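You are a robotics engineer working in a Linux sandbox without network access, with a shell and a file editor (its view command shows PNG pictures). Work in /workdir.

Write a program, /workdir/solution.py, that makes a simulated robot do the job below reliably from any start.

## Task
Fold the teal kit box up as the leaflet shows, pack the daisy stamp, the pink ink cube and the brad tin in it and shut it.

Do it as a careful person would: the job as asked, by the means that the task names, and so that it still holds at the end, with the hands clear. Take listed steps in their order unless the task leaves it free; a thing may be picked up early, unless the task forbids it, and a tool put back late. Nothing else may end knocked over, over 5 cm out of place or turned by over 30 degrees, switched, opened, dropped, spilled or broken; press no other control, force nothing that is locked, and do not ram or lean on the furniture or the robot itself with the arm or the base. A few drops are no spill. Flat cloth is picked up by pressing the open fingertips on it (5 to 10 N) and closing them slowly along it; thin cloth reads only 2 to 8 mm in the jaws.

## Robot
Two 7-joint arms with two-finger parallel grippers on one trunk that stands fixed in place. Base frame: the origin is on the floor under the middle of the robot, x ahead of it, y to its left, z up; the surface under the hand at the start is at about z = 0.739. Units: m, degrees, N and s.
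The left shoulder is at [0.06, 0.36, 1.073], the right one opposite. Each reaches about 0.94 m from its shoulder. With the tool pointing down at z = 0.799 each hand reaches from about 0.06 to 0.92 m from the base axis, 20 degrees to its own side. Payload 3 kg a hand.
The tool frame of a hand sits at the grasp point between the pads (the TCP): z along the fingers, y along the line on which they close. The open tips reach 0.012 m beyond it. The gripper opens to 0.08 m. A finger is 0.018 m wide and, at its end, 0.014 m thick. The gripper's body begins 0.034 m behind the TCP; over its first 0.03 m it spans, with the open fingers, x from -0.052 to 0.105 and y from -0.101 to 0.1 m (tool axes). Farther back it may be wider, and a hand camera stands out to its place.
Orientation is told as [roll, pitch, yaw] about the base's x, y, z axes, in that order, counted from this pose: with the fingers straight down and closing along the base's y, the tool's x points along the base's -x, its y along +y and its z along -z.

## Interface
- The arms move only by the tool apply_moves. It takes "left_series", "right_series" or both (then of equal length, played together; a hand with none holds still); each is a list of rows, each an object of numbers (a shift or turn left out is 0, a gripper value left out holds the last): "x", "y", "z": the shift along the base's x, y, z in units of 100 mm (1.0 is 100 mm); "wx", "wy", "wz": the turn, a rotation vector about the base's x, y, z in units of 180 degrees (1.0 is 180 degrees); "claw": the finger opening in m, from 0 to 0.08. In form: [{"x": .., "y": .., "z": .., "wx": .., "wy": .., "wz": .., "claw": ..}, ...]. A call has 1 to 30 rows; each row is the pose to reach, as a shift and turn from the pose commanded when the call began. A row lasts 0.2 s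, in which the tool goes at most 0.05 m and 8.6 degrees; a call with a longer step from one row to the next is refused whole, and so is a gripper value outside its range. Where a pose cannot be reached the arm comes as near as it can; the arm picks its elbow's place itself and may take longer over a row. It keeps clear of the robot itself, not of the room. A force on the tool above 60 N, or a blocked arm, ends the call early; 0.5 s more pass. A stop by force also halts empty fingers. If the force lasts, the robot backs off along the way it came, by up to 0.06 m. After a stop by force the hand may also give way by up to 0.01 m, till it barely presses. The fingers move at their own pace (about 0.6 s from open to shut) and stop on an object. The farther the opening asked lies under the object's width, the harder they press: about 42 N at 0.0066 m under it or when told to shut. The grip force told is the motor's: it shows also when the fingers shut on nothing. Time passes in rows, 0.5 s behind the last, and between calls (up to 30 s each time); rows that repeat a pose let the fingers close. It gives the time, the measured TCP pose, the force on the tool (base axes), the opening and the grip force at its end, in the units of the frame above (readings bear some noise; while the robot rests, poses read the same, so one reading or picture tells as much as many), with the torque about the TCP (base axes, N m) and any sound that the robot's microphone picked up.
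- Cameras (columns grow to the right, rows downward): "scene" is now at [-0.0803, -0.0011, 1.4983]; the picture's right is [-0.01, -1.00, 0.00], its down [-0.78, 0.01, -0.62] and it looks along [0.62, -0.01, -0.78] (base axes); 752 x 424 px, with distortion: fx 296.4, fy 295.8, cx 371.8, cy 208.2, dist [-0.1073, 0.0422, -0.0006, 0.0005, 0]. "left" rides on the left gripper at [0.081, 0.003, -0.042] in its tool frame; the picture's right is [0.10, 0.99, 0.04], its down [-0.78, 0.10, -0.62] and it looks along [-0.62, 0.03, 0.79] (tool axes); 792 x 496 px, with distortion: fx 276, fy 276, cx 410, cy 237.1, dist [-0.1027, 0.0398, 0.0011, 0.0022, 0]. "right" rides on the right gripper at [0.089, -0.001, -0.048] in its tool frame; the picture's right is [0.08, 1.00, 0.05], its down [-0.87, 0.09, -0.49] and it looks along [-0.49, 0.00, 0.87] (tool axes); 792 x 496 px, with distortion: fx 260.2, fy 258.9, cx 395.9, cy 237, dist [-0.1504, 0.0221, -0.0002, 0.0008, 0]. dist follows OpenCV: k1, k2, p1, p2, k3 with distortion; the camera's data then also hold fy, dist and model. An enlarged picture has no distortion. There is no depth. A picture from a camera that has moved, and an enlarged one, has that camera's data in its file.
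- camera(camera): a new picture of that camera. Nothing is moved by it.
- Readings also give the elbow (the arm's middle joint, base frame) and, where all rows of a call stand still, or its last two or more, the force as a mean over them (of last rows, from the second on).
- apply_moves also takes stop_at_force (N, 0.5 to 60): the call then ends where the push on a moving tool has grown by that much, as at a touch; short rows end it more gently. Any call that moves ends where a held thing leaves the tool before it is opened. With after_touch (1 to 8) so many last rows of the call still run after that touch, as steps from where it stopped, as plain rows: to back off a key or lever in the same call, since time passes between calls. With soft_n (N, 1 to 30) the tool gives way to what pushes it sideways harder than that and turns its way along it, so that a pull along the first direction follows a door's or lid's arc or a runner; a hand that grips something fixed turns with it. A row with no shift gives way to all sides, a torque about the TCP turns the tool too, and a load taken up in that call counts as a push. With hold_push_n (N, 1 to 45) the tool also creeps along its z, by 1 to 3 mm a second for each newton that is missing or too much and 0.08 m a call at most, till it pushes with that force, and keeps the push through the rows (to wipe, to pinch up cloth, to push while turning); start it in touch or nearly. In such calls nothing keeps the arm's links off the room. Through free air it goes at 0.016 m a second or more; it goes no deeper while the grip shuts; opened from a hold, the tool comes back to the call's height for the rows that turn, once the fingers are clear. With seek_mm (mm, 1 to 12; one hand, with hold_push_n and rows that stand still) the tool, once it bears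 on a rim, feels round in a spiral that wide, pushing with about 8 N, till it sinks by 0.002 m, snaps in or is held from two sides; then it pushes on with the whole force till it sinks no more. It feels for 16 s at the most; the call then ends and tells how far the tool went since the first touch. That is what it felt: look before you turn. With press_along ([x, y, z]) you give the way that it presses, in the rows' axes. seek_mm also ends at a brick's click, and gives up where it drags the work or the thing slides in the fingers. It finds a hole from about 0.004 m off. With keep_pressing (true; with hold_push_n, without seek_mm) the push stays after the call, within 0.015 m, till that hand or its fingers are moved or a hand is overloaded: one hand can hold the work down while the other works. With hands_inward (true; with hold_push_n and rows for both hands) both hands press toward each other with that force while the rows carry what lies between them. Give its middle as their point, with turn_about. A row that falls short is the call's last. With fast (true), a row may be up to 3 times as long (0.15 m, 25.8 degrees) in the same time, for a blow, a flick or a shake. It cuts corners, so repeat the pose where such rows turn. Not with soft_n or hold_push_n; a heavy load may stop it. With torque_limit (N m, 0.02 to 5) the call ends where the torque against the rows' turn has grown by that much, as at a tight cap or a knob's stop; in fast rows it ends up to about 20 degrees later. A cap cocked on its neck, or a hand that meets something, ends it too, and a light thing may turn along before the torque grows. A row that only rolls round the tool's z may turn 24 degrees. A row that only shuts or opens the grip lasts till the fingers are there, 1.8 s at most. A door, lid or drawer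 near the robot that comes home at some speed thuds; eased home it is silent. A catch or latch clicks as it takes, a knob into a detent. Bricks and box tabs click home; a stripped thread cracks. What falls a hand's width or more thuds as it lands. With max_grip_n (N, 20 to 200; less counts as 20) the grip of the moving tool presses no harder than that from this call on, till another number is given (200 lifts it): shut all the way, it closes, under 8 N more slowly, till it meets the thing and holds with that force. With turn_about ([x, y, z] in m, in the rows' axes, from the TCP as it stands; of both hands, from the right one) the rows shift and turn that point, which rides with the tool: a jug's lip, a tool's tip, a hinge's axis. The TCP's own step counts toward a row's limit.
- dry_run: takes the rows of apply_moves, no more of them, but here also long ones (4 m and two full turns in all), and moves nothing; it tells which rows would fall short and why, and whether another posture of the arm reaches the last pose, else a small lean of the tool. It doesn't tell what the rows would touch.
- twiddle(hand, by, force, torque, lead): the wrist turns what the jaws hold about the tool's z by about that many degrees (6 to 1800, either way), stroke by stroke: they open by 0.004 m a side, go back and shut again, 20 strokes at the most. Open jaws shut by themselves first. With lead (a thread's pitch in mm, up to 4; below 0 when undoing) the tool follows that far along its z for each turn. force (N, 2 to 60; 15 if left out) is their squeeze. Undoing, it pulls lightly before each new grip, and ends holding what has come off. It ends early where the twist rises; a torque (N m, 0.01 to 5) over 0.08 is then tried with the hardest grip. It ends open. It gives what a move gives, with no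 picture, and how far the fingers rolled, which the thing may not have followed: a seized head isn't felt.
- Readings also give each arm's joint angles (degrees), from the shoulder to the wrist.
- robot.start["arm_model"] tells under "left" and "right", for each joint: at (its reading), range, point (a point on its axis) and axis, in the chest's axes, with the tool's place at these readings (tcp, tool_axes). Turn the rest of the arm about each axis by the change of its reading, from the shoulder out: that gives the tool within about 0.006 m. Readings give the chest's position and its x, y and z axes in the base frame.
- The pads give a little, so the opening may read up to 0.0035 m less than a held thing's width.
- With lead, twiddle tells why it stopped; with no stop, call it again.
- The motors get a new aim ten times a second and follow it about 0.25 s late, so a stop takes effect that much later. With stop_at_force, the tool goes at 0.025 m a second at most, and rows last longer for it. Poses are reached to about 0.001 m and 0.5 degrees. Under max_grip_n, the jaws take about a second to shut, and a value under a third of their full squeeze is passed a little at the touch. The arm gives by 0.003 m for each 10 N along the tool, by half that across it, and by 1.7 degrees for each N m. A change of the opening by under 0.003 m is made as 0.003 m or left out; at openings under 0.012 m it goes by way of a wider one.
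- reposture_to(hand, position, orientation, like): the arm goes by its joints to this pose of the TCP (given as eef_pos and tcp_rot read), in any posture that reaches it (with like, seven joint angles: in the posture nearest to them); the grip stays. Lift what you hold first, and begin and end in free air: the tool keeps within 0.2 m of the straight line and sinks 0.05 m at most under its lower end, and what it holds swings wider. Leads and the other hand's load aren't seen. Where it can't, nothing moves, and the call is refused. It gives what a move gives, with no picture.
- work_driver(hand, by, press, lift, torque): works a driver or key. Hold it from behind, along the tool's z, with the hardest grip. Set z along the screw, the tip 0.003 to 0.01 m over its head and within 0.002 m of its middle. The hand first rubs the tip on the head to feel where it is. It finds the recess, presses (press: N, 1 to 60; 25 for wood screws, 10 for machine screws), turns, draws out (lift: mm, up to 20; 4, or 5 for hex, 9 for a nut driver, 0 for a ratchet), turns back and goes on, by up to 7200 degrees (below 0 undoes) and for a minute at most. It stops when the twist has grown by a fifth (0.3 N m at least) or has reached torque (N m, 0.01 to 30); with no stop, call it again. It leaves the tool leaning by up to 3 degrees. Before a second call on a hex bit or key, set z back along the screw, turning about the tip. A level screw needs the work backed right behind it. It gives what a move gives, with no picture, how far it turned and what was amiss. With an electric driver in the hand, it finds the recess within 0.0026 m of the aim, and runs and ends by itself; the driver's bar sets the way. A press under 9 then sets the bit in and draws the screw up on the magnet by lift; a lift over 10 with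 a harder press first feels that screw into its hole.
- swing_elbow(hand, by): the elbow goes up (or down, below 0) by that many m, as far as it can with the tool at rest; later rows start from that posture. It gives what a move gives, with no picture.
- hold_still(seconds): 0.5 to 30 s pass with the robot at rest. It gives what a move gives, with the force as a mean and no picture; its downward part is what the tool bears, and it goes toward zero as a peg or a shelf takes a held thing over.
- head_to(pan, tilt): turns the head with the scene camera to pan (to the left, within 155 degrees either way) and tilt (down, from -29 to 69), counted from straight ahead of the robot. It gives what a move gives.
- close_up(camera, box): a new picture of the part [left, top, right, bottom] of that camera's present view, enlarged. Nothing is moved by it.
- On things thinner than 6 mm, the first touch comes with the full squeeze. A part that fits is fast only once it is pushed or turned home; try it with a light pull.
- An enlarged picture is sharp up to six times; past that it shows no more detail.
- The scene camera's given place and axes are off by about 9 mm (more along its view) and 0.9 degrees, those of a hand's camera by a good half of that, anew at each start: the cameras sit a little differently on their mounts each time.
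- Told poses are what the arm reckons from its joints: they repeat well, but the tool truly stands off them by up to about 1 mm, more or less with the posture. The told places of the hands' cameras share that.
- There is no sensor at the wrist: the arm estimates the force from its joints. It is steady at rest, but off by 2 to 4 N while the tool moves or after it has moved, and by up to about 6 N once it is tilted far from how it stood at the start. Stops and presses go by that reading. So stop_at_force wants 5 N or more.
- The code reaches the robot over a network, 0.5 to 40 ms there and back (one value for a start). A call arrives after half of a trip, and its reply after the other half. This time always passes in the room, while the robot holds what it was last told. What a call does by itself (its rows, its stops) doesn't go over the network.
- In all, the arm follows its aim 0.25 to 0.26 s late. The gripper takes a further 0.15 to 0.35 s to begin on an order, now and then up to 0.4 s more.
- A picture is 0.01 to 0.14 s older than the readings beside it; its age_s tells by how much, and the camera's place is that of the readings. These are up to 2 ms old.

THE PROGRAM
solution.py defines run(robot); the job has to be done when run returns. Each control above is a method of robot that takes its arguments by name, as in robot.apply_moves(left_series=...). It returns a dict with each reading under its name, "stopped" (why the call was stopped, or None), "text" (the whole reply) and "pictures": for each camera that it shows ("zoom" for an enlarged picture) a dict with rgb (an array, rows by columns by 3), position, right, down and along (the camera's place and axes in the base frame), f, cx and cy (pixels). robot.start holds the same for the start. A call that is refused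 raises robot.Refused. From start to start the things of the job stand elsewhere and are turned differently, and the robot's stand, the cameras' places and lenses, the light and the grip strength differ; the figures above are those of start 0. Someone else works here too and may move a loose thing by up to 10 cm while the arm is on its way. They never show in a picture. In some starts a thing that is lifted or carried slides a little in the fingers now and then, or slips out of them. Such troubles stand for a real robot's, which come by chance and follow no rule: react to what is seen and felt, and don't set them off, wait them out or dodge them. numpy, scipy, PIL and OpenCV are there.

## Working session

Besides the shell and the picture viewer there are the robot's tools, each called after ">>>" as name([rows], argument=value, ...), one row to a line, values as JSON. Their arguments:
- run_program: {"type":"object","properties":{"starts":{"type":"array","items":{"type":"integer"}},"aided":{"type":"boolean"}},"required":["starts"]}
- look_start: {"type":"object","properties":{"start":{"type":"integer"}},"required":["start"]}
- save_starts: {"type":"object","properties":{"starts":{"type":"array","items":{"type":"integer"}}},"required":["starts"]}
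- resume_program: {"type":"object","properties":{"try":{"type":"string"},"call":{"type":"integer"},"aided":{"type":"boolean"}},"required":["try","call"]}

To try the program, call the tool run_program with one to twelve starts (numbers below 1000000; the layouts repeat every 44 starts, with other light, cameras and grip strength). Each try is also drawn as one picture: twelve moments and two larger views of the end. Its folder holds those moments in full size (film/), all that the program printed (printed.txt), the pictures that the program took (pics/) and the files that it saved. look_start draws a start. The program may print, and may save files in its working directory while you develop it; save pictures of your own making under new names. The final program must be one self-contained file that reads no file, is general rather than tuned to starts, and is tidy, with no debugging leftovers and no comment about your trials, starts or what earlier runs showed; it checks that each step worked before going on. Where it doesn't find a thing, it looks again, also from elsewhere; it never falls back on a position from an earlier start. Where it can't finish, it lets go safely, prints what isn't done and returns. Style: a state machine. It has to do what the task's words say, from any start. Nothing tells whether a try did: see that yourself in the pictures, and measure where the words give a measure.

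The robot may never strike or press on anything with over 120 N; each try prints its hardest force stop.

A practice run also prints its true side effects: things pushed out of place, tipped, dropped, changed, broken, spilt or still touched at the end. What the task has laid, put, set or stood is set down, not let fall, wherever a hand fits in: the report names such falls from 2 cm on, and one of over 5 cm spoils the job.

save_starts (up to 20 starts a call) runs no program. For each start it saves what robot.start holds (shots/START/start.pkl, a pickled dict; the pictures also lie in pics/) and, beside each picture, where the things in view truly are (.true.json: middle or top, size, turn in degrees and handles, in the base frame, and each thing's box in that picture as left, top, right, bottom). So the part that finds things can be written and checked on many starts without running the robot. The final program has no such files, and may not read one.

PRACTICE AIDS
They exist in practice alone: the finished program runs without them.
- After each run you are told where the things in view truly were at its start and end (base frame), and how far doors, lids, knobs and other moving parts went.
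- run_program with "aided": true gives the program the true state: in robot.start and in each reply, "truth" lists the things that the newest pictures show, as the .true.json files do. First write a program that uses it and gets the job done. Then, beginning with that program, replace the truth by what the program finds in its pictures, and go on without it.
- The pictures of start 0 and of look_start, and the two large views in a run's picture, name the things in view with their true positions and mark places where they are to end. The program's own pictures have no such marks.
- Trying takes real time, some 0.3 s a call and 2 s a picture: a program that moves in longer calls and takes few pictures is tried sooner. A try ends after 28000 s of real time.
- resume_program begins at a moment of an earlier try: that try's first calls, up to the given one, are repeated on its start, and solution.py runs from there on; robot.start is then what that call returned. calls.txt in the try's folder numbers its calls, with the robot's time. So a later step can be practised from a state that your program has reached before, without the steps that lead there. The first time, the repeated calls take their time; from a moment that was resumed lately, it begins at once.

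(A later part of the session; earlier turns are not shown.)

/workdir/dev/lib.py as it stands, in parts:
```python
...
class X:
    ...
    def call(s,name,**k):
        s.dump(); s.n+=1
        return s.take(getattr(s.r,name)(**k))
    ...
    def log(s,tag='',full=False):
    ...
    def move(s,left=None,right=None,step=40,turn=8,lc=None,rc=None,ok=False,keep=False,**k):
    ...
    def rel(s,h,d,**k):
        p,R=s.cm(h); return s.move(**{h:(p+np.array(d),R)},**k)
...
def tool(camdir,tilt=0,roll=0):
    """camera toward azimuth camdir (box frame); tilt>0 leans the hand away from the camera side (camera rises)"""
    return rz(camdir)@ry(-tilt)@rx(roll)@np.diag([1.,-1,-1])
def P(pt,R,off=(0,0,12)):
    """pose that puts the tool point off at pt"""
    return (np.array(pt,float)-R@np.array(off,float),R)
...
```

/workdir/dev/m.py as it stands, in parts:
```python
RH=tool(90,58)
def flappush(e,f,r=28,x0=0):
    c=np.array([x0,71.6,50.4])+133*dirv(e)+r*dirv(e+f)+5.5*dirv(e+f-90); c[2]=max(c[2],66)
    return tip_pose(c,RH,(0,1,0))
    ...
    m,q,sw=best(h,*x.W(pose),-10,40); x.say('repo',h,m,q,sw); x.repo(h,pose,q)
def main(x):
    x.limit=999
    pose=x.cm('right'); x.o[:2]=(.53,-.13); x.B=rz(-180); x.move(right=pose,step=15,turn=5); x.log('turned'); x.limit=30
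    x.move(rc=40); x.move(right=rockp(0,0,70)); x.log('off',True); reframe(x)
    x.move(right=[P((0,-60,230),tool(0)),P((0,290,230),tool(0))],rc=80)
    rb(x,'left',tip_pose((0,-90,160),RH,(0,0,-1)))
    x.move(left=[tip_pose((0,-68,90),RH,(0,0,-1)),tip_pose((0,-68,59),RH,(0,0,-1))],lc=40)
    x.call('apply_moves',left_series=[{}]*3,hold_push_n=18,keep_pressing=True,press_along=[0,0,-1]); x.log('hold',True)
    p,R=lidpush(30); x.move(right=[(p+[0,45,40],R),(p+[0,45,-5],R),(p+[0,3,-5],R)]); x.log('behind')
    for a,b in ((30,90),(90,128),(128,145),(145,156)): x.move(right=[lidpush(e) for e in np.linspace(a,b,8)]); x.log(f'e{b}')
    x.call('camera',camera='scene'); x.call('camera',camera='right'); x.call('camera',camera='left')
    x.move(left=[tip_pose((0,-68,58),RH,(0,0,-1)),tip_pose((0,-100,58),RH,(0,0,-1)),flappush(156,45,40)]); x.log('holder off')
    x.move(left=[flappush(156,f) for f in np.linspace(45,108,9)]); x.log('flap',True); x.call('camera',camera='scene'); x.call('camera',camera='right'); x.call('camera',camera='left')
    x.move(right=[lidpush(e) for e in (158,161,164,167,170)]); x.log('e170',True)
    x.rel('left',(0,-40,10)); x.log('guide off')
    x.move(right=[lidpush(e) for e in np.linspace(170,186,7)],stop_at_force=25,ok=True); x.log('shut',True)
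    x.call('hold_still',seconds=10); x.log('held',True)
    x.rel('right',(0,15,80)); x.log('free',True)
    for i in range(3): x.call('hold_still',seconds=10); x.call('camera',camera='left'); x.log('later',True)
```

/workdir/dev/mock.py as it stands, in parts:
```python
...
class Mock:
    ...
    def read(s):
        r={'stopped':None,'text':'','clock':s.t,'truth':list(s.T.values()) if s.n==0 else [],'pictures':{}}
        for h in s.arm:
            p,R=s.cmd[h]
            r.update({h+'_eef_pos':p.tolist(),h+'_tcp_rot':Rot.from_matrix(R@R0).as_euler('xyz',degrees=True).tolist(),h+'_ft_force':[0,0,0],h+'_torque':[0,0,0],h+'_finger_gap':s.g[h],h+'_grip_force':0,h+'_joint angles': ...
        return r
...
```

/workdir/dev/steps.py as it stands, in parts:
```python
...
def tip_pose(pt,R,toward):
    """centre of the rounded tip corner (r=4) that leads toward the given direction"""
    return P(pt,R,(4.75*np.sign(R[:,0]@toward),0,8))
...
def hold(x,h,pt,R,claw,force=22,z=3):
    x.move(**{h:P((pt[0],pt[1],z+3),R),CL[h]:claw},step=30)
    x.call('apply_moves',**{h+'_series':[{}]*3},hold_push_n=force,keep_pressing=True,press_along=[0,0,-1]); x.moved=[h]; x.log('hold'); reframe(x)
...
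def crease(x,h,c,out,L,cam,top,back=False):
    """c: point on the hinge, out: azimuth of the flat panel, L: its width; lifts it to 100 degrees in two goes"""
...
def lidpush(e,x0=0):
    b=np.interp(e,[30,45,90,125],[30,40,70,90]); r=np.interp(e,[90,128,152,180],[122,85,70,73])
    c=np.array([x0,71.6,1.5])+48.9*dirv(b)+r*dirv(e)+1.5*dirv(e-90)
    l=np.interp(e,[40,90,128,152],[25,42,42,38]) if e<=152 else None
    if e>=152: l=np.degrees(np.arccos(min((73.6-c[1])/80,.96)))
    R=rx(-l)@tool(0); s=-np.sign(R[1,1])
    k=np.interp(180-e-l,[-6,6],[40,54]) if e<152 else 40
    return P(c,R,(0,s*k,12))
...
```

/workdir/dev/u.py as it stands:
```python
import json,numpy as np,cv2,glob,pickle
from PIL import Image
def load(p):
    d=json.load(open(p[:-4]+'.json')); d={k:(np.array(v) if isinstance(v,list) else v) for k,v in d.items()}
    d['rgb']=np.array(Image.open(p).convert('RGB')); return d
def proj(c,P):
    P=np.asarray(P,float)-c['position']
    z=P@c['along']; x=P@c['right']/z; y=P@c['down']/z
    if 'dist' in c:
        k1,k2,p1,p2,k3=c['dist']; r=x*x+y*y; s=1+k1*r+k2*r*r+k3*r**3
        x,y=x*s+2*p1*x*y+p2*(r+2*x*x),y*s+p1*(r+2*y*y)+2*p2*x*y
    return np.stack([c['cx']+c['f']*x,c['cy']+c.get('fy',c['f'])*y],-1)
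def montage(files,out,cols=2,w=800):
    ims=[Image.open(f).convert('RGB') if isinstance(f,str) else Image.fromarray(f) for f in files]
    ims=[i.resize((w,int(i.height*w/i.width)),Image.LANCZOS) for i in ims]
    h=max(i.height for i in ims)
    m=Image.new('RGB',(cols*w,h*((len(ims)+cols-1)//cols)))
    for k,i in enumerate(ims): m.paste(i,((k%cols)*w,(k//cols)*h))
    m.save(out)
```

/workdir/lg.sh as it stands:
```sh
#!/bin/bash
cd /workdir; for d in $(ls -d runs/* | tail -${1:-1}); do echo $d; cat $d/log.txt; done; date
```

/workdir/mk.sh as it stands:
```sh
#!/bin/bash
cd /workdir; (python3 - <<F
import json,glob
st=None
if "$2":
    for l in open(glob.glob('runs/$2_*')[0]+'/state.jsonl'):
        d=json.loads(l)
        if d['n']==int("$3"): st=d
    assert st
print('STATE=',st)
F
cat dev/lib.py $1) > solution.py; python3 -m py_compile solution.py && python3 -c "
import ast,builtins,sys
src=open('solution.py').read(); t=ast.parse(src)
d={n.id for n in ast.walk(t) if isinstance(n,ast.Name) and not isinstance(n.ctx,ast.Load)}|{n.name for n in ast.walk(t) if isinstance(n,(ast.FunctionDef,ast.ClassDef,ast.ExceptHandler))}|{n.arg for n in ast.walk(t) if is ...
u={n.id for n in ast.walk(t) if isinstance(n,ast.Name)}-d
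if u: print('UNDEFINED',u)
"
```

View /tmp/v.png

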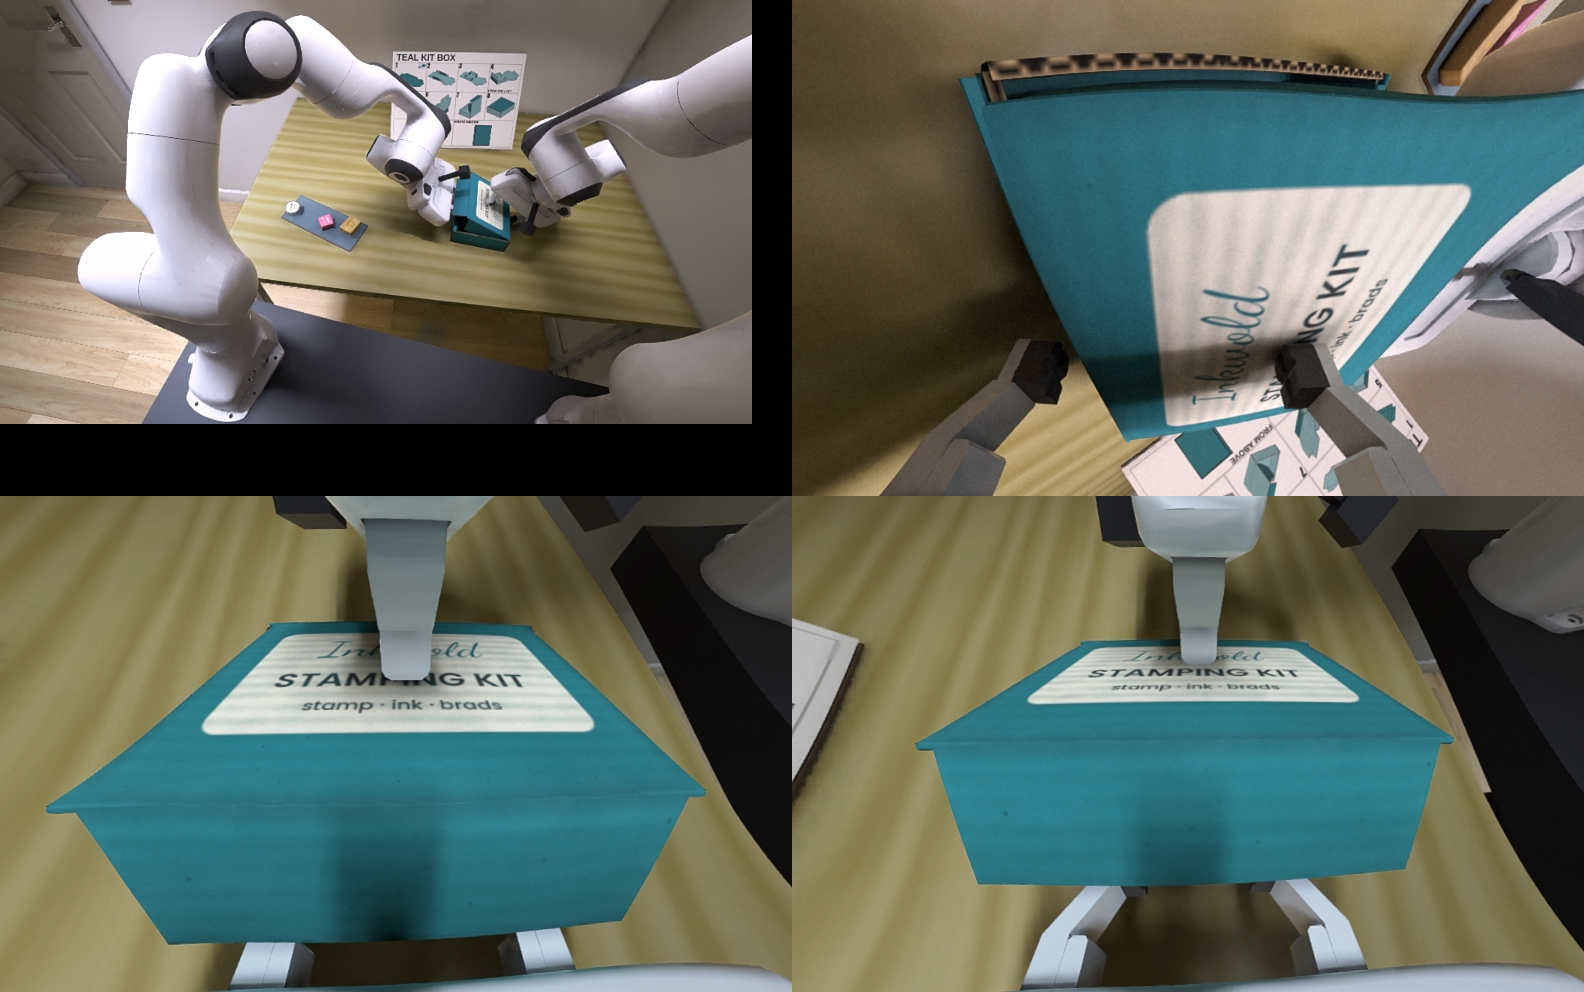

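```bash
cd /workdir && python3 - <<'F'
s=open('dev/m.py').read()
s=s[:s.index('def main')]+'''def main(x):
    x.limit=45
    x.move(right=[lidpush(e) for e in (147,149,151)]); x.log('e151')
    x.move(left=tip_pose((0,-68,64),RH,(0,0,-1)),step=3); x.log('holder up'); x.call('hold_still',seconds=2); x.log('wait')
    x.move(left=[tip_pose((0,-125,64),RH,(0,0,-1)),tip_pose((0,-125,90),RH,(0,0,-1))],step=15); x.log('holder off')
    x.move(left=[flappush(151,f) for f in np.linspace(45,80,6)],step=6); x.log('flap80')
    x.move(left=[flappush(151,f) for f in np.linspace(80,108,6)],step=6); x.log('flap',True)
    x.move(right=[lidpush(e) for e in (153,156,159)],left=[flappush(e,108) for e in (153,156,159)]); x.log('e159')
    x.move(right=[lidpush(e) for e in (161,164,167,170)]); x.log('e170',True)
    x.rel('left',(0,-40,10)); x.log('guide off')
    x.move(right=[lidpush(e) for e in np.linspace(170,186,7)],stop_at_force=25,ok=True); x.log('shut',True)
    x.call('hold_still',seconds=10); x.log('held',True)
    x.rel('right',(0,15,80)); x.log('free',True)
    for i in range(3): x.call('hold_still',seconds=10); x.call('camera',camera='left'); x.log('later',True)
'''
open('dev/m.py','w').write(s)
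F
./mk.sh "dev/ikf.py dev/steps.py dev/m.py" 040 205
```

```text
(no output)
```

>>> resume_program(try="040_start17", call=205, aided=true)

```text
start 17: the program ran to its end; ended at 529 s after 18 calls; force stops 0; side effects: none; picture: runs/041_start17/film.png
truly, at the start (base frame, m): teal kit box middle [0.505, -0.032, 0.751], turned -88.0 degrees; daisy stamp middle [0.418, 0.217, 0.765], turned -20.0 degrees; teal kit box inside top [0.507, -0.032, 0.752], turned -88.0 degrees; pink ink cube middle [0.412, 0.287, 0.766], turned 36.0 degrees; brad tin middle [0.438, 0.399, 0.765], turned 20.0 degrees; teal kit box front wall middle [0.409, -0.036, 0.751], turned to -0.0 degrees (shut 90.0, open 0.0); teal kit box wall top middle [0.381, -0.038, 0.751], turned to -0.0 degrees (shut 90.0, open 0.0); teal kit box inner wall middle [0.354, -0.039, 0.751], turned to -0.0 degrees (shut 90.0, open 0.0); teal kit box right front ear middle [0.412, -0.147, 0.751], turned to -0.0 degrees (shut 90.0, open 0.0); teal kit box left front ear middle [0.403, 0.074, 0.751], turned to -0.0 degrees (shut 90.0, open 0.0); teal kit box right side middle [0.51, -0.144, 0.751], turned to 0.0 degrees (shut 90.0, open 0.0); teal kit box left side middle [0.5, 0.079, 0.751], turned to -0.0 degrees (shut 90.0, open 0.0); kit goods board middle [0.423, 0.299, 0.752], turned 165.0 degrees; teal kit box back wall middle [0.601, -0.028, 0.751], turned to -0.0 degrees (shut 90.0, open 0.0); teal kit box right back ear middle [0.605, -0.139, 0.751], turned to 0.0 degrees (shut 90.0, open 0.0); teal kit box left back ear middle [0.596, 0.082, 0.751], turned to 0.0 degrees (shut 90.0, open 0.0)
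truly, at the end (base frame, m): teal kit box middle [0.531, -0.129, 0.751], turned -180.0 degrees; daisy stamp middle [0.418, 0.217, 0.765], turned -20.0 degrees; teal kit box inside top [0.531, -0.131, 0.752], turned -180.0 degrees; pink ink cube middle [0.412, 0.287, 0.766], turned 36.0 degrees; brad tin middle [0.438, 0.399, 0.765], turned 20.0 degrees; teal kit box wall top middle [0.531, -0.061, 0.8], turned to 90.8 degrees (shut 90.0, open 0.0); teal kit box front wall middle [0.531, -0.058, 0.776], turned to 89.4 degrees (shut 90.0, open 0.0); teal kit box inner wall middle [0.531, -0.065, 0.776], turned to 88.3 degrees (shut 90.0, open 0.0); teal kit box lid flap middle [0.531, -0.069, 0.773], turned to 84.4 degrees (shut 90.0, open 0.0); teal kit box lid middle [0.531, -0.136, 0.797], turned to 95.2 degrees (shut 90.0, open 0.0); teal kit box right front ear middle [0.474, -0.061, 0.776], turned to 89.6 degrees (shut 90.0, open 0.0); teal kit box back wall middle [0.531, -0.202, 0.776], turned to 87.6 degrees (shut 90.0, open 0.0); teal kit box right back ear middle [0.472, -0.198, 0.775], turned to 89.4 degrees (shut 90.0, open 0.0); teal kit box right lid wing middle [0.449, -0.134, 0.778], turned to 90.8 degrees (shut 90.0, open 0.0); teal kit box left lid wing middle [0.613, -0.134, 0.778], turned to 89.9 degrees (shut 90.0, open 0.0); teal kit box right side middle [0.444, -0.129, 0.776], turned to 89.7 degrees (shut 90.0, open 0.0)
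truly, parts that move: teal kit box front wall turns from 90 (shut) to 0 (open) degrees: -0 at the start, -0 to 90.5 on the way, 89.4 at the end; teal kit box wall top turns from 90 (shut) to 0 (open) degrees: -0 at the start, -0 to 90.8 on the way, 90.8 at the end; teal kit box inner wall turns from 90 (shut) to 0 (open) degrees: -0 at the start, -0 to 93.7 on the way, 88.3 at the end; teal kit box right front ear turns from 90 (shut) to 0 (open) degrees: -0 at the start, -0 to 90 on the way, 89.6 at the end; teal kit box left front ear turns from 90 (shut) to 0 (open) degrees: -0 at the start, -0 to -0 on the way, -0 at the end; teal kit box right side turns from 90 (shut) to 0 (open) degrees: 0 at the start, 0 to 89.7 on the way, 89.7 at the end; teal kit box left side turns from 90 (shut) to 0 (open) degrees: -0 at the start, -0 to 89.3 on the way, 89.3 at the end; teal kit box back wall turns from 90 (shut) to 0 (open) degrees: -0 at the start, -0 to 90.5 on the way, 87.6 at the end
```

```bash
cd /workdir && ./lg.sh
```

```text
runs/041_start17
#206 e151 R(-0.1,48.7,71.0) F(1,-2,2) | RFE=90 RBE=90 LBE=90 FW=90 WT=90 IW=89 BW=90 LID=60 RW=91 LW=90 FL=59 box(-0,-2,1) y-180 t0  
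#207 holder up L(0.1,-74.3,66.1) F(4,5,0) | FW=89 WT=91 IW=88 box(-0,-3,1) y-180 t0  
#208 wait L(0.2,-74.1,66.1) F(4,5,0) |    
#209 holder off L(-0.1,-129.1,98.5) F(4,2,-1) |    
#210 flap80 L(-0.3,-75.7,97.0) F(2,2,3) | LID=63 FL=79 box(-1,1,1) y180 t0  
#211 flap L(0.8,-65.9,88.4) F(2,-1,2) R(-0.4,50.3,70.3) F(2,3,-0) | RFE=90 RBE=89 LBE=89 FW=89 WT=91 IW=88 BW=86 LID=66 RW=91 LW=90 FL=104 box(-1,-1,1) y180 t0  
#212 e159 L(-0.0,-68.7,70.7) F(1,1,1) R(-0.6,45.9,67.0) F(1,2,2) | RBE=90 LBE=90 BW=89 LID=70 FL=110 box(-1,0,1) y180 t0  
#213 e170 L(-1.2,-71.4,70.5) F(2,-4,2) R(-0.3,44.7,59.9) F(-0,9,4) | RFE=90 RBE=89 LBE=89 FW=89 WT=91 IW=88 BW=86 LID=83 RW=91 LW=90 FL=92 box(-1,1,1) y180 t0  
#214 guide off L(1.8,-104.0,81.2) F(3,5,2) | BW=87 LID=84 box(-0,-2,1) y-180 t0  
#215 shut L(1.3,-104.6,81.2) F(3,4,2) R(-1.0,40.9,45.2) F(2,-1,11) | RFE=90 RBE=90 LBE=90 FW=89 WT=91 IW=88 BW=88 LID=95 RW=91 LW=90 FL=84 box(-1,-1,1) y-180 t0  
#216 held L(1.3,-104.6,81.2) F(3,4,2) R(-1.1,40.8,45.1) F(2,-0,10) | RFE=90 RBE=90 LBE=90 FW=89 WT=91 IW=88 BW=88 LID=95 RW=91 LW=90 FL=84   
#217 free L(0.8,-104.7,80.9) F(3,3,1) R(1.8,55.4,115.8) F(0,-1,0) | RFE=90 RBE=89 LBE=89 FW=89 WT=91 IW=88 BW=88 LID=95 RW=91 LW=90 FL=84   
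#219 later L(1.1,-104.8,81.1) F(3,3,1) R(1.6,55.1,116.2) F(-0,-2,-0) | RFE=90 RBE=89 LBE=89 FW=89 WT=91 IW=88 BW=88 LID=95 RW=91 LW=90 FL=84   
#221 later L(1.1,-104.8,81.1) F(3,3,1) R(1.6,55.1,116.2) F(-0,-2,-0) | RFE=90 RBE=89 LBE=89 FW=89 WT=91 IW=88 BW=88 LID=95 RW=91 LW=90 FL=84   
#223 later L(1.1,-104.8,81.1) F(3,3,1) R(1.6,55.1,116.2) F(-0,-2,-0) | RFE=90 RBE=89 LBE=89 FW=89 WT=91 IW=88 BW=88 LID=95 RW=91 LW=90 FL=84   
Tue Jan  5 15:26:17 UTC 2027
```

```bash
cd /workdir
cp dev/m.py dev/m041.py; python3 - <<'F'
import sys; sys.path.insert(0,'dev')
from u import *
ims=[]
for n in range(40):
    c=load(f'shots/{n}/pics/000_scene.png'); T={t['name']:t for t in json.load(open(f'shots/{n}/pics/000_scene.true.json'))['things']}
    z=T['teal kit box']['centre'][2] if 'teal kit box' in T else .74
    X,Y=np.meshgrid(np.linspace(1.15,.15,167),np.linspace(.6,-.8,233),indexing='ij')
    uv=proj(c,np.stack([X,Y,0*X+z],-1)).astype(np.float32)
    im=cv2.remap(c['rgb'],uv[...,0],uv[...,1],cv2.INTER_LINEAR); cv2.putText(im,str(n),(100,160),0,.5,(255,255,0),1); ims.append(im)
Image.fromarray(np.vstack([np.hstack(ims[i:i+8]) for i in range(0,40,8)])).save('/tmp/v.png')
names=set()
for f in glob.glob('shots/*/pics/*.true.json'): names|={t['name'] for t in json.load(open(f))['things']}
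print([n for n in names if not n.startswith('teal')])
print([t for t in json.load(open('shots/0/pics/000_left.true.json'))['things'] if not t['name'].startswith('teal')])
F
```

```text
['kit goods board', 'brad tin', 'daisy stamp', 'pink ink cube', 'kit box leaflet']
[{'name': 'daisy stamp', 'centre': [0.675, 0.104, 0.755], 'size': [0.05, 0.038, 0.02], 'yaw': -36.0, 'tilt': 0, 'foot_top_z': [0.745, 0.765], 'box': [255, 114, 303, 166]}, {'name': 'pink ink cube', 'centre': [0.612, 0.163, 0.754], 'size': [0.035, 0.035, 0.019], 'yaw': -105.0, 'tilt': 0, 'foot_top_z': [0.745, 0.764], 'box': [300, 70, 339, 114]}, {'name': 'brad tin', 'centre': [0.527, 0.157, 0.755], 'size': [0.043, 0.043, 0.02], 'yaw': -147.0, 'tilt': 0, 'foot_top_z': [0.745, 0.765], 'box': [281, -31, 332, 28]}, {'name': 'kit goods board', 'centre': [0.607, 0.15, 0.742], 'size': [0.097, 0.233, 0.006], 'yaw': -114.0, 'tilt': 0, 'foot_top_z': [0.739, 0.745], 'box': [251, -69, 395, 181]}]
```

View /tmp/v.png

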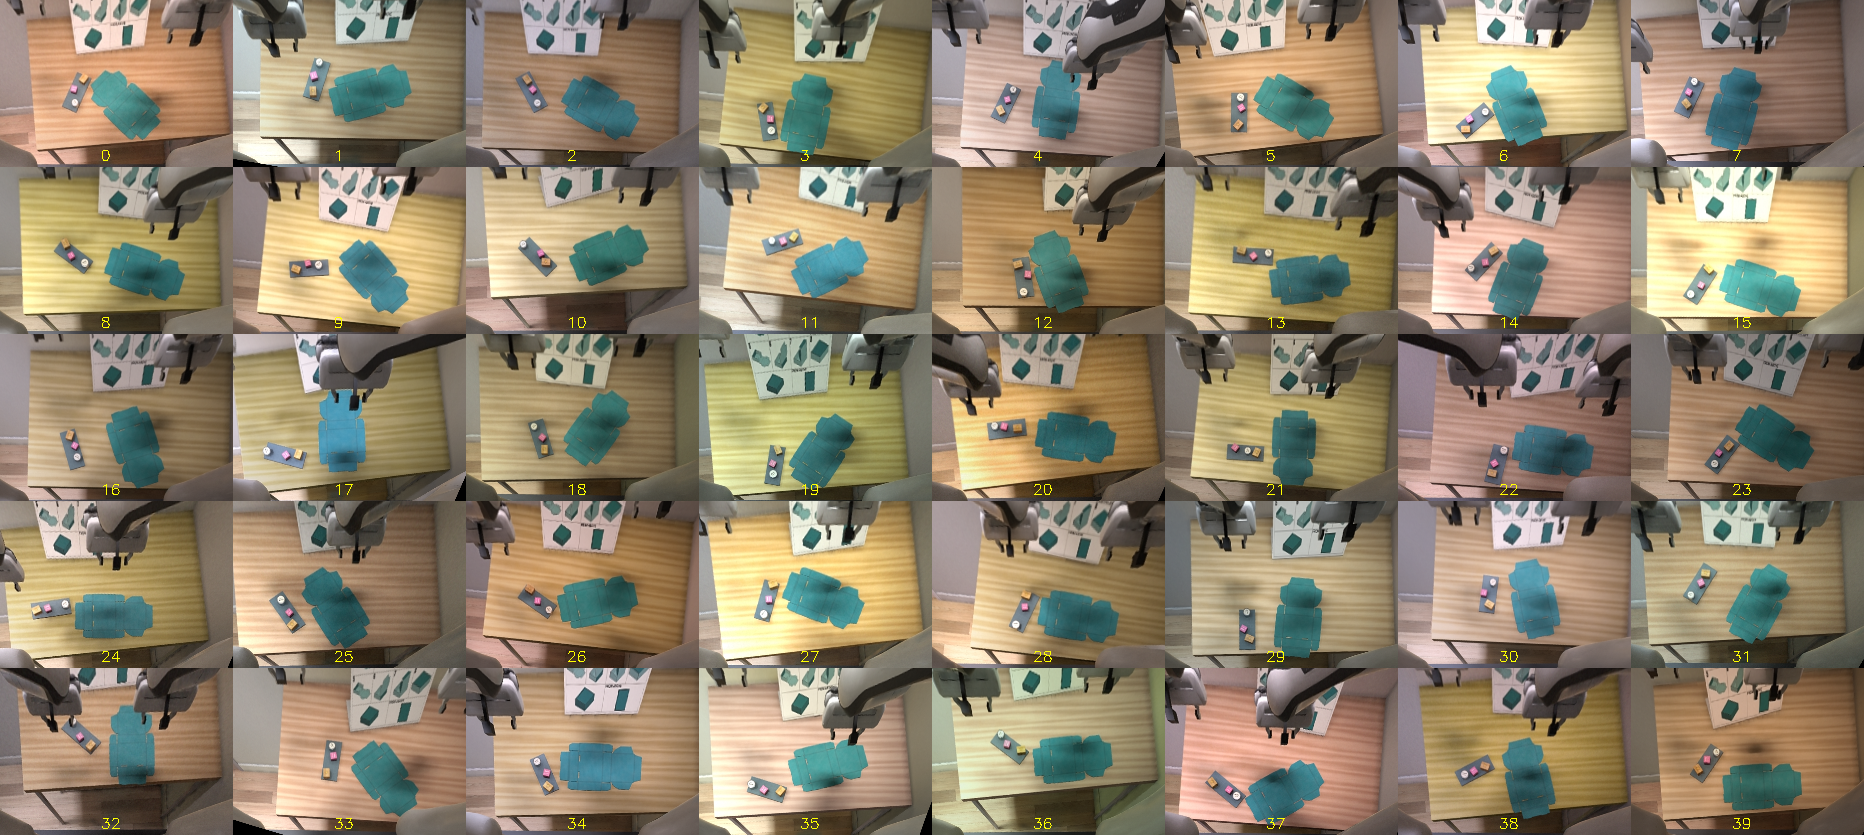

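```bash
cd /workdir && for r in 020 025 026 027 036 037; do echo "== $r"; sed -n '/^def main/,$p' runs/${r}_start17/solution.py | cut -c1-230; done; cut -c1-150 runs/020_start17/log.txt | head -24;  cut -c1-170 runs/025_start17/log.txt
```

```text
== 020
def main(x):
    reframe(x); ears(x,1,(-1,1),(-52,0)); ears(x,-1,(1,),(30,-125),tool(-90,-10)); ears(x,-1,(-1,),(55,185)); front(x)
== 025
def main(x):
    reframe(x); front(x); pull(x); roll(x)
== 026
def main(x):
    reframe(x)
    def st(t): x.log(t+' gap %.1f %.0fN'%(x.last['left_finger_gap']*1000,x.last['left_grip_force']))
    x.move(left=P((X0,-61,18),tool(180)),lc=25); st('25')
    x.move(left=P((X0,-61,10),tool(180)),step=2); st('low')
    for k in range(3):
        x.move(left=P((X0,-66,10),tool(180)),lc=0,step=1); st('shut')
        x.call('hold_still',seconds=3); st('wait')
        if k==0: x.call('camera',camera='left')
        x.move(lc=24); st('open'); reframe(x)
== 027
def main(x):
    reframe(x)
    r=x.call('apply_moves',left_series=[{}]*10,hold_push_n=22); x.log('home',True); x.say(r['text'][:250])
    x.rel('left',(0,0,70)); x.log('up',True); reframe(x)
    RH=tool(180,-10)
    x.move(left=P((-35,200,85),RH),right=P((150,200,85),tool(0)),lc=60); hold(x,'left',(-35,200),RH,60,25)
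    on,tp=crease(x,'right',(81.8,200),0,40.4,-90)
    x.move(left=[P((-35,200,30),RH),P((-110,200,85),RH)]); x.log('away',True)
    for A in (140,150,160,168):
        x.move(right=[on(a) for a in np.linspace(100,130,5)]) if A>140 else 0
        r=x.move(right=[on(a) for a in np.linspace(130,A,8)],stop_at_force=12,ok=True); x.log(f'over{A}')
        x.call('hold_still',seconds=8); x.log('held')
        x.move(right=[on(a) for a in np.linspace(A if not r['stopped'] else 130,70,12)]); x.log('rel')
        if r['stopped']: break
== 036
def main(x):
    reframe(x)
    RH=tool(-90)
    x.move(right=P((250,100,150),tool(-45)),left=P((-20,105,90),tool(225)))
    x.move(left=P((0,105,80),RH),lc=80); hold(x,'left',(0,105),RH,80,12)
    drag(x,'left',(.43,-.06),-115)
    x.rel('left',(0,0,70)); reframe(x)
    for sx in (-1,1):
        h,o=HN[sx],HN[-sx]; RH=tool(90+90*sx,-10)
        x.move(**{h:P((sx*130,90,90),tool(-90)),o:P((-sx*55,210,80),RH),CL[o]:50}); hold(x,o,(-sx*55,210),RH,50)
        earslide(x,h,sx,1); x.rel(o,(0,0,70)); reframe(x)
    x.limit=999
    x.move(left=P((-250,150,150),tool(180)),right=P((50,0,120),tool(0)))
    x.move(right=rockpose(0,60),rc=40)
    x.move(right=rockpose(0),step=15); x.move(rc=0); x.log('pinch',True)
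    for a0 in (0,30,60):
        x.move(right=[rockpose(a) for a in np.linspace(a0,a0+30,11)[1:]],keep=True); x.log(f'{a0+30}')
    x.call('hold_still',seconds=8); x.log('held',True)
    x.move(right=[rockpose(a) for a in np.linspace(90,52,12)]); x.log('52')
    x.move(rc=40); x.log('open',True)
    x.move(right=rockpose(52,60),step=15); x.log('free',True); x.call('camera',camera='scene')
== 037
def main(x):
    reframe(x)
    RH=tool(180,-10)
    x.move(left=P((-90,-68,90),RH),lc=40); x.move(left=P((-50,-68.3,80),RH),right=P((130,90,90),tool(-90)))
    x.move(left=P((-50,-68.3,28),RH),step=20); x.move(lc=0); x.rel('left',(0,0,-3)); reframe(x)
    earslide(x,'right',1,1); x.move(lc=40); x.rel('left',(0,0,70)); reframe(x)
    x.limit=999
    x.move(left=P((-250,-50,150),tool(180)),right=P((50,0,120),tool(0)))
    x.move(right=rockpose(0,60),rc=40)
    x.move(right=rockpose(0),step=15); x.move(rc=0); x.log('pinch',True)
    for a0 in (0,30,60):
        x.move(right=[rockpose(a) for a in np.linspace(a0,a0+30,11)[1:]],keep=True); x.log(f'{a0+30}')
    x.call('hold_still',seconds=8); x.log('held',True)
    x.move(right=[rockpose(a) for a in np.linspace(90,52,12)]); x.log('52')
    x.move(rc=40); x.log('open',True)
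    x.move(right=rockpose(52,60),step=15); x.log('free',True); x.call('camera',camera='scene')
#25 hold L(-54.5,0.4,16.6) F(-1,-6,17) | RS=82 LS=82 box(1,1,1) y-88 t0  
#30 ear143 R(65.8,-44.5,37.7) F(0,0,-1) | RS=87 RFE=135   
#34 ear done L(-53.7,0.9,16.8) F(-1,-5,22) R(61.8,-72.4,90.9) F(-0,1,-0) | RS=82 LS=82 RFE=79   
#40 ear143 R(66.2,44.1,37.9) F(1,3,-0) | RS=86 RBE=138 box(0,0,1) y-88 t0  
#44 ear done L(-54.7,-0.1,16.8) F(-0,-4,22) R(62.3,71.0,91.4) F(-1,-0,1) | RS=81 LS=82 RFE=79 RBE=81   
#46 ears L(-56.1,-1.9,86.0) F(2,-2,1) R(129.7,61.1,96.0) F(-2,-1,-1) | RS=81 LS=82 RFE=79 RBE=81 box(-1,-1,1) y-88 t0  
#49 hold R(29.8,-127.3,16.4) F(4,-2,18) |  box(0,1,1) y-88 t0  
#54 ear143 L(-66.4,44.1,38.4) F(1,0,2) | LS=86 LBE=139   
#58 ear done L(-62.0,70.8,90.9) F(1,-2,0) R(29.6,-127.2,16.4) F(4,-1,21) | RS=81 LS=81 RFE=79 RBE=81 LBE=81   
#60 ears L(-129.6,58.7,96.8) F(-0,-2,1) R(30.6,-127.6,89.4) F(0,0,-2) | RS=81 LS=81 RFE=79 RBE=81 LBE=81 box(-0,-1,1) y-88 t0  
#63 hold R(57.3,187.4,17.2) F(1,-4,15) |  box(0,2,1) y-88 t0  
#68 ear143 L(-66.4,-43.1,37.9) F(0,-2,2) | LS=87 LFE=135 box(-1,3,1) y-88 t0  
left the tool
#73 ear done L(-61.2,-70.7,90.2) F(-1,-1,0) R(57.2,187.8,17.2) F(2,-6,24) | LS=82 RFE=79 LFE=79 RBE=81   
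#75 ears L(-129.4,-62.5,97.0) F(3,-2,2) R(58.5,182.0,84.9) F(-2,-1,-1) | LS=82 LFE=79 RBE=81 LBE=81 box(1,-1,1) y-88 t0  
#78 hold R(47.5,187.1,17.4) F(2,-5,19) |  box(-1,2,1) y-88 t0  
#80 down L(0.4,-213.6,12.5) F(0,-2,2) R(47.4,187.4,17.3) F(2,-7,28) | RFE=79 LFE=79 RBE=81   
#81 t30 L(-1.1,-197.3,31.9) F(-0,-10,-0) | FW=7 WT=6 IW=5 box(-1,4,1) y-88 t0  
#82 t70 L(-0.2,-175.6,49.6) F(-4,-11,8) | WT=22 IW=40 FW=0 box(0,5,1) y-88 t0  
#83 f30 L(-0.7,-142.7,75.2) F(-0,-3,0) | WT=6 IW=19   
#84 f60 L(-0.3,-100.9,86.2) F(1,-2,1) |    
#85 f90 L(-0.6,-62.2,75.8) F(1,-2,1) |    
#87 flat L(-0.6,-59.9,69.0) F(0,-2,2) |    
#88 z45 L(-1.1,-56.9,57.5) F(-0,-0,1) |    
#78 hold R(22.8,197.5,17.2) F(3,-4,18) | LFE=79 RBE=81 LBE=81 box(-1,2,1) y-88 t0  
#81 f30 L(-47.6,-180.6,71.0) F(-2,-8,1) | FW=19 WT=21 IW=14 box(-1,3,1) y-88 t0  
#82 let go L(-46.8,-217.1,20.1) F(-0,-2,2) | FW=5 WT=7 IW=0   
#83 f40 L(-46.8,-162.5,81.5) F(-1,-6,2) | FW=30 WT=27 IW=14 box(0,3,1) y-88 t0  
#84 f90 L(-45.7,-74.4,92.2) F(2,-4,3) | LS=78 RFE=104 LFE=104 FW=93 IW=10 box(-1,3,1) y-88 t0  
#85 flat L(-45.2,-62.4,64.8) F(-2,-3,15) | LS=83 RFE=110 LFE=110 FW=92 WT=66 IW=14 box(0,3,1) y-88 t0  
#87 free L(-44.5,-65.1,63.5) F(1,-3,12) R(0.4,110.1,96.9) F(1,2,1) | RS=85 LS=85 RFE=111 LFE=111 RBE=81 LBE=81 FW=92 WT=72 IW=13 box(0,0,1) y-88 t0  
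#90 hold R(-0.4,76.1,62.0) F(1,1,10) | RS=88 LS=88 RFE=96 LFE=96 RBE=78 LBE=77 FW=91 WT=82 IW=10   
#91 pull74 L(-44.8,-65.3,60.2) F(1,-2,5) R(-0.6,76.5,59.7) F(0,-0,17) | RS=92 LS=92 RFE=90 LFE=90 RBE=77 LBE=76 FW=90 WT=83 IW=9   
#92 pull68 L(-44.8,-65.3,60.1) F(1,-2,5) R(-2.4,76.2,58.3) F(-1,1,17) | RS=91 LS=92 RFE=90 LFE=90 RBE=76 LBE=77 FW=90 WT=84 IW=9 box(0,0,1) y-89 t0  
#94 z36 L(-44.3,-61.4,54.1) F(1,-3,4) | WT=96 IW=8   
#95 z31 L(-44.4,-61.2,50.9) F(1,-3,8) | FW=91 WT=98 IW=12   
#96 z26 L(-44.5,-60.4,46.1) F(1,-1,8) | WT=99 IW=20   
#97 z20 L(-44.2,-60.2,40.5) F(2,-0,9) | FW=90 IW=30   
#98 z14 L(-44.2,-61.1,35.3) F(2,-3,10) | IW=38   
#99 away L(-44.7,-59.4,32.7) F(1,-1,6) R(121.1,147.4,123.7) F(-2,0,0) | RS=91 LS=92 RFE=90 LFE=90 RBE=76 LBE=79 FW=90 WT=98 IW=38   
#100 upright L(-47.1,-57.8,29.3) F(-0,-3,3) | IW=45 box(-5,-2,1) y-88 t0  
#102 g26 L(-47.0,-61.3,29.0) F(-1,-3,-1) | IW=56 box(-6,-1,1) y-88 t0  
0.0253 3.5
#103 g20 L(-46.8,-63.9,30.4) F(-1,-1,-2) | LS=91 FW=89 WT=97 IW=62 box(-5,-1,2) y-88 t1  
0.0221 7.1
#104 g15 L(-47.0,-65.7,31.8) F(0,-2,2) | RS=89 LS=89 WT=89 IW=74 box(-5,-2,2) y-88 t1  
0.0196 14.3
#105 shut L(-46.8,-67.0,31.1) F(-0,-1,4) | WT=83 IW=81 box(-5,-3,2) y-88 t1  
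0.0183 22.1
#106 press L(-46.8,-67.4,29.6) F(-3,-1,17) | FW=90 WT=80 IW=85 box(-5,-3,1) y-88 t0  
#108 open L(-46.5,-66.9,30.1) F(-1,-2,2) R(121.8,147.2,123.3) F(-1,-1,1) | RS=88 LS=88 RFE=89 LFE=89 RBE=76 LBE=79 FW=88 WT=79 IW=73 box(-5,-6,1) y-88 t0  
```

```bash
cd /workdir && cut -c1-150 runs/026_start17/log.txt runs/027_start17/log.txt | head -32; cut -c1-150 runs/037_start17/log.txt; cut -c1-150 runs/016_start17/log.txt | head -8
```

```text
#101 25 gap 24.1 4N L(-47.1,-61.4,29.5) F(2,-3,4) | RS=91 LS=92 RFE=90 LFE=90 RBE=76 LBE=79 FW=90 WT=98 IW=58 box(-6,0,1) y-88 t0  
left the tool
#103 low gap 25.5 2N L(-46.4,-61.1,25.2) F(2,-3,8) |  box(-5,-1,1) y-88 t0  
#104 shut gap 12.4 17N L(-46.3,-65.6,25.0) F(2,-4,13) | RS=88 LS=88 WT=69 IW=105 box(-5,1,1) y-88 t0  
#105 wait gap 12.0 16N L(-46.3,-65.7,25.0) F(2,-5,14) | IW=106   
#107 open gap 24.4 0N L(-46.0,-66.5,24.8) F(1,-2,-1) | WT=70 IW=108 box(-5,2,1) y-88 t0  
#108 shut gap 9.2 25N L(-47.4,-66.0,19.8) F(3,-5,10) | WT=71 IW=109 box(-3,3,1) y-88 t0  
#109 wait gap 9.2 25N L(-47.4,-65.9,19.8) F(3,-4,10) |    
#110 open gap 24.1 0N L(-47.5,-66.1,19.8) F(3,-3,1) | WT=70 box(-4,1,1) y-88 t0  
#111 shut gap 9.3 25N L(-48.1,-65.8,19.7) F(4,-3,2) | WT=72 IW=108 box(-4,3,1) y-88 t0  
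#112 wait gap 9.3 24N L(-48.1,-65.8,19.7) F(4,-3,3) |    
#113 open gap 24.3 0N L(-48.5,-65.7,19.1) F(3,-3,2) | RS=89 LS=89 WT=78 IW=101 box(-4,2,1) y-88 t0  
#114 home L(-43.6,-65.7,17.6) F(-2,-4,20) R(139.8,143.7,123.4) F(-1,-1,1) | RS=89 LS=89 LFE=90 RBE=76 LBE=79 FW=90 WT=89 IW=90 box(1,-0,1) y-88 t0  ['
clock: 238.9
left_eef_pos: [0.4508, 0.0283, 0.7671]
left_tcp_rot: [0.5, -0.4, -88.1]
left_ft_force: [-4.2, 2.0, 21.9]
left_mean force: [-3.96, 1.54, 20.0]
left_torque: [0.1, -0.26, 0.16]
left_finger_gap: 0.0243
left_grip_force: 0.1
left_joint angles:
#115 up L(-44.5,-71.5,81.7) F(1,-1,-1) R(139.8,144.1,123.1) F(-0,1,1) | RS=89 LS=89 LFE=90 RBE=76 LBE=79 FW=89 WT=89 IW=90   
#118 hold L(-35.6,201.1,16.2) F(-2,-5,17) |  box(0,1,1) y-88 t0  
#121 lifted R(121.4,201.8,39.2) F(13,-0,8) | RW=46 box(-4,2,1) y-88 t0  
#122 let go R(131.8,198.2,14.2) F(-1,-1,6) | RW=21 box(-3,1,1) y-88 t0  
#123 up R(77.0,200.3,32.1) F(4,1,1) | RW=126 box(-3,2,1) y-88 t0  
#124 away L(-109.2,195.6,82.4) F(2,-3,-0) R(75.5,200.6,31.3) F(-1,1,-0) | RS=89 LS=89 RBE=76 LBE=79 IW=90 RW=64 box(-13,-2,1) y-82 t0  
#125 over140 R(69.3,199.9,32.2) F(1,-1,0) | RW=63 box(-16,-3,1) y-80 t0  
#126 held R(69.3,199.9,32.2) F(0,-1,0) |    
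#127 rel R(103.5,199.6,34.3) F(-0,0,0) |    
#129 over150 R(65.4,199.3,27.4) F(0,1,0) |  box(-18,-3,1) y-80 t0  
#138 slid R(74.5,33.7,36.1) F(-1,-0,1) | RS=89 LS=89 LFE=90 RBE=150 LBE=89 FW=90 WT=89 IW=92 box(0,0,1) y-111 t0  
#140 ear R(74.6,89.6,87.1) F(-1,-1,-2) | RBE=89 box(-0,1,1) y-111 t0  
#146 pinch L(-249.6,-50.3,162.3) F(1,-1,-0) R(0.3,-68.2,29.5) F(-0,-0,2) | RS=89 LS=89 LFE=90 RBE=89 LBE=89 FW=90 WT=88 IW=92 box(0,0,1) y-111 t0  
#147 30 R(0.4,-35.1,95.4) F(-0,-2,-0) | LBE=88 BW=13 LID=10 box(0,16,41) y-111 t24  
#148 60 R(0.3,27.3,133.6) F(-0,1,1) | RBE=88 BW=40 LID=9 box(-0,50,63) y-111 t49  
#149 90 R(-0.0,100.0,144.1) F(3,-1,17) | IW=93 BW=76 LID=0 box(-0,90,70) y-111 t75  
#150 held L(-249.6,-50.6,162.4) F(2,-1,-0) R(-0.1,100.4,144.1) F(4,-1,18) | RS=89 LS=89 LFE=90 RBE=88 LBE=88 FW=90 WT=88 IW=93 BW=76 box(-0,90,70) y-1
#151 52 R(0.5,8.3,121.7) F(-1,1,0) | BW=43 box(0,39,53) y-111 t44  
#152 open L(-249.7,-50.3,162.3) F(2,-1,0) R(0.6,8.5,121.7) F(-1,-0,-0) | RS=89 LS=89 LFE=90 RBE=88 LBE=88 FW=89 WT=86 IW=93 BW=34 box(-0,22,26) y-111 
#153 free L(-249.7,-50.3,162.3) F(1,-1,0) R(-0.1,49.4,170.7) F(-1,0,-1) | RS=89 LS=89 LFE=90 RBE=88 LBE=88 FW=89 WT=86 IW=93 BW=35 box(-0,17,1) y-111 
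#5 lifted R(99.4,1.1,46.4) F(3,2,2) | RS=95 box(-1,3,1) y-87 t0  
#6 let go R(148.0,-0.4,35.3) F(-1,-0,1) | RS=46 box(1,3,1) y-88 t0  
#7 up L(-34.0,2.9,16.0) F(-3,-2,19) R(75.4,0.3,42.3) F(6,-0,-0) | RS=129   
#8 over R(69.9,0.1,38.3) F(8,-2,3) | RS=139 RFE=-8 RBE=-8   
#9 held R(69.6,0.2,38.1) F(8,-1,3) | RFE=-10 RBE=-10 box(0,3,1) y-88 t0  
#11 side L(-34.5,0.4,86.5) F(2,-1,-0) R(131.1,0.5,81.6) F(-1,2,-1) | RS=82 box(0,1,1) y-88 t0  
#16 lifted L(-100.1,-0.1,46.7) F(-2,-3,4) | LS=94 box(2,3,1) y-88 t0  
#17 let go L(-148.1,-0.6,34.9) F(1,-2,0) | LS=45 box(0,3,1) y-88 t0  
```

```bash
cd /workdir && python3 - <<'F'
import json,glob
for n in range(40):
    T={}
    for f in glob.glob(f'shots/{n}/pics/*.true.json'): T.update({t['name']:t for t in json.load(open(f))['things']})
    b=T['teal kit box']; l=T.get('kit box leaflet',{})
    print(n,b['centre'][:2],int(b['yaw']),[(T[k]['tilt'],[int(v*1000) for v in T[k]['size']]) for k in ('daisy stamp','pink ink cube','brad tin')] if n<6 or any(T[k]['tilt'] for k in ('daisy stamp','pink ink cube','brad tin')) else '',end=' | ')
F
cat > dev/m.py <<'F'
def main(x):
    RH=tool(180,-10)
    x.move(left=P((-100,0,120),RH),right=P((160,0,120),tool(-90)),lc=60)
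    x.move(left=P((-25,0,60),RH)); hold(x,'left',(-25,0),RH,60,28)
    crease(x,'right',(86.5,0),0,49,-90,138)
    x.call('hold_still',seconds=30); x.log('later',True)
F
./mk.sh "dev/ikf.py dev/steps.py dev/m.py"
```

```text
0 [0.492, -0.189] -45 [(0, [50, 38, 20]), (0, [35, 35, 19]), (0, [43, 43, 20])] | 1 [0.563, -0.174] -166 [(0, [50, 38, 20]), (0, [38, 38, 20]), (0, [44, 44, 18])] | 2 [0.532, -0.173] 151 [(0, [50, 38, 20]), (0, [33, 33, 20]), (0, [43, 43, 20])] | 3 [0.408, -0.039] -101 [(0, [50, 38, 20]), (0, [37, 37, 20]), (0, [47, 47, 18])] | 4 [0.521, -0.162] -99 [(0, [50, 38, 20]), (0, [33, 33, 20]), (0, [42, 42, 18])] | 5 [0.531, -0.117] 149 [(0, [50, 38, 20]), (0, [35, 35, 19]), (0, [48, 48, 19])] | 6 [0.476, -0.118] -67  | 7 [0.415, 0.017] -105  | 8 [0.539, -0.234] 162  | 9 [0.539, -0.224] 132  | 10 [0.599, -0.232] -157  | 11 [0.538, -0.148] -153  | 12 [0.464, -0.176] -70  | 13 [0.458, -0.205] -173  | 14 [0.408, -0.086] -111  | 15 [0.429, -0.118] 162  | 16 [0.525, -0.2] 107  | 17 [0.505, -0.032] -88  | 18 [0.525, -0.168] -126  | 19 [0.412, -0.114] -124  | 20 [0.524, -0.199] 171  | 21 [0.561, -0.183] 88  | 22 [0.445, -0.274] 172  | 23 [0.552, -0.218] 148  | 24 [0.484, -0.031] 180  | 25 [0.447, -0.078] -58  | 26 [0.556, -0.122] -168  | 27 [0.574, -0.098] 159  | 28 [0.455, -0.224] 171  | 29 [0.413, -0.197] -95  | 30 [0.496, -0.241] -79  | 31 [0.473, -0.14] -119  | 32 [0.611, -0.184] -89  | 33 [0.53, -0.273] 128  | 34 [0.533, -0.119] 178  | 35 [0.596, -0.132] -167  | 36 [0.596, -0.191] -175  | 37 [0.39, -0.068] -150  | 38 [0.435, -0.191] -76  | 39 [0.417, -0.126] -176  | 
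```

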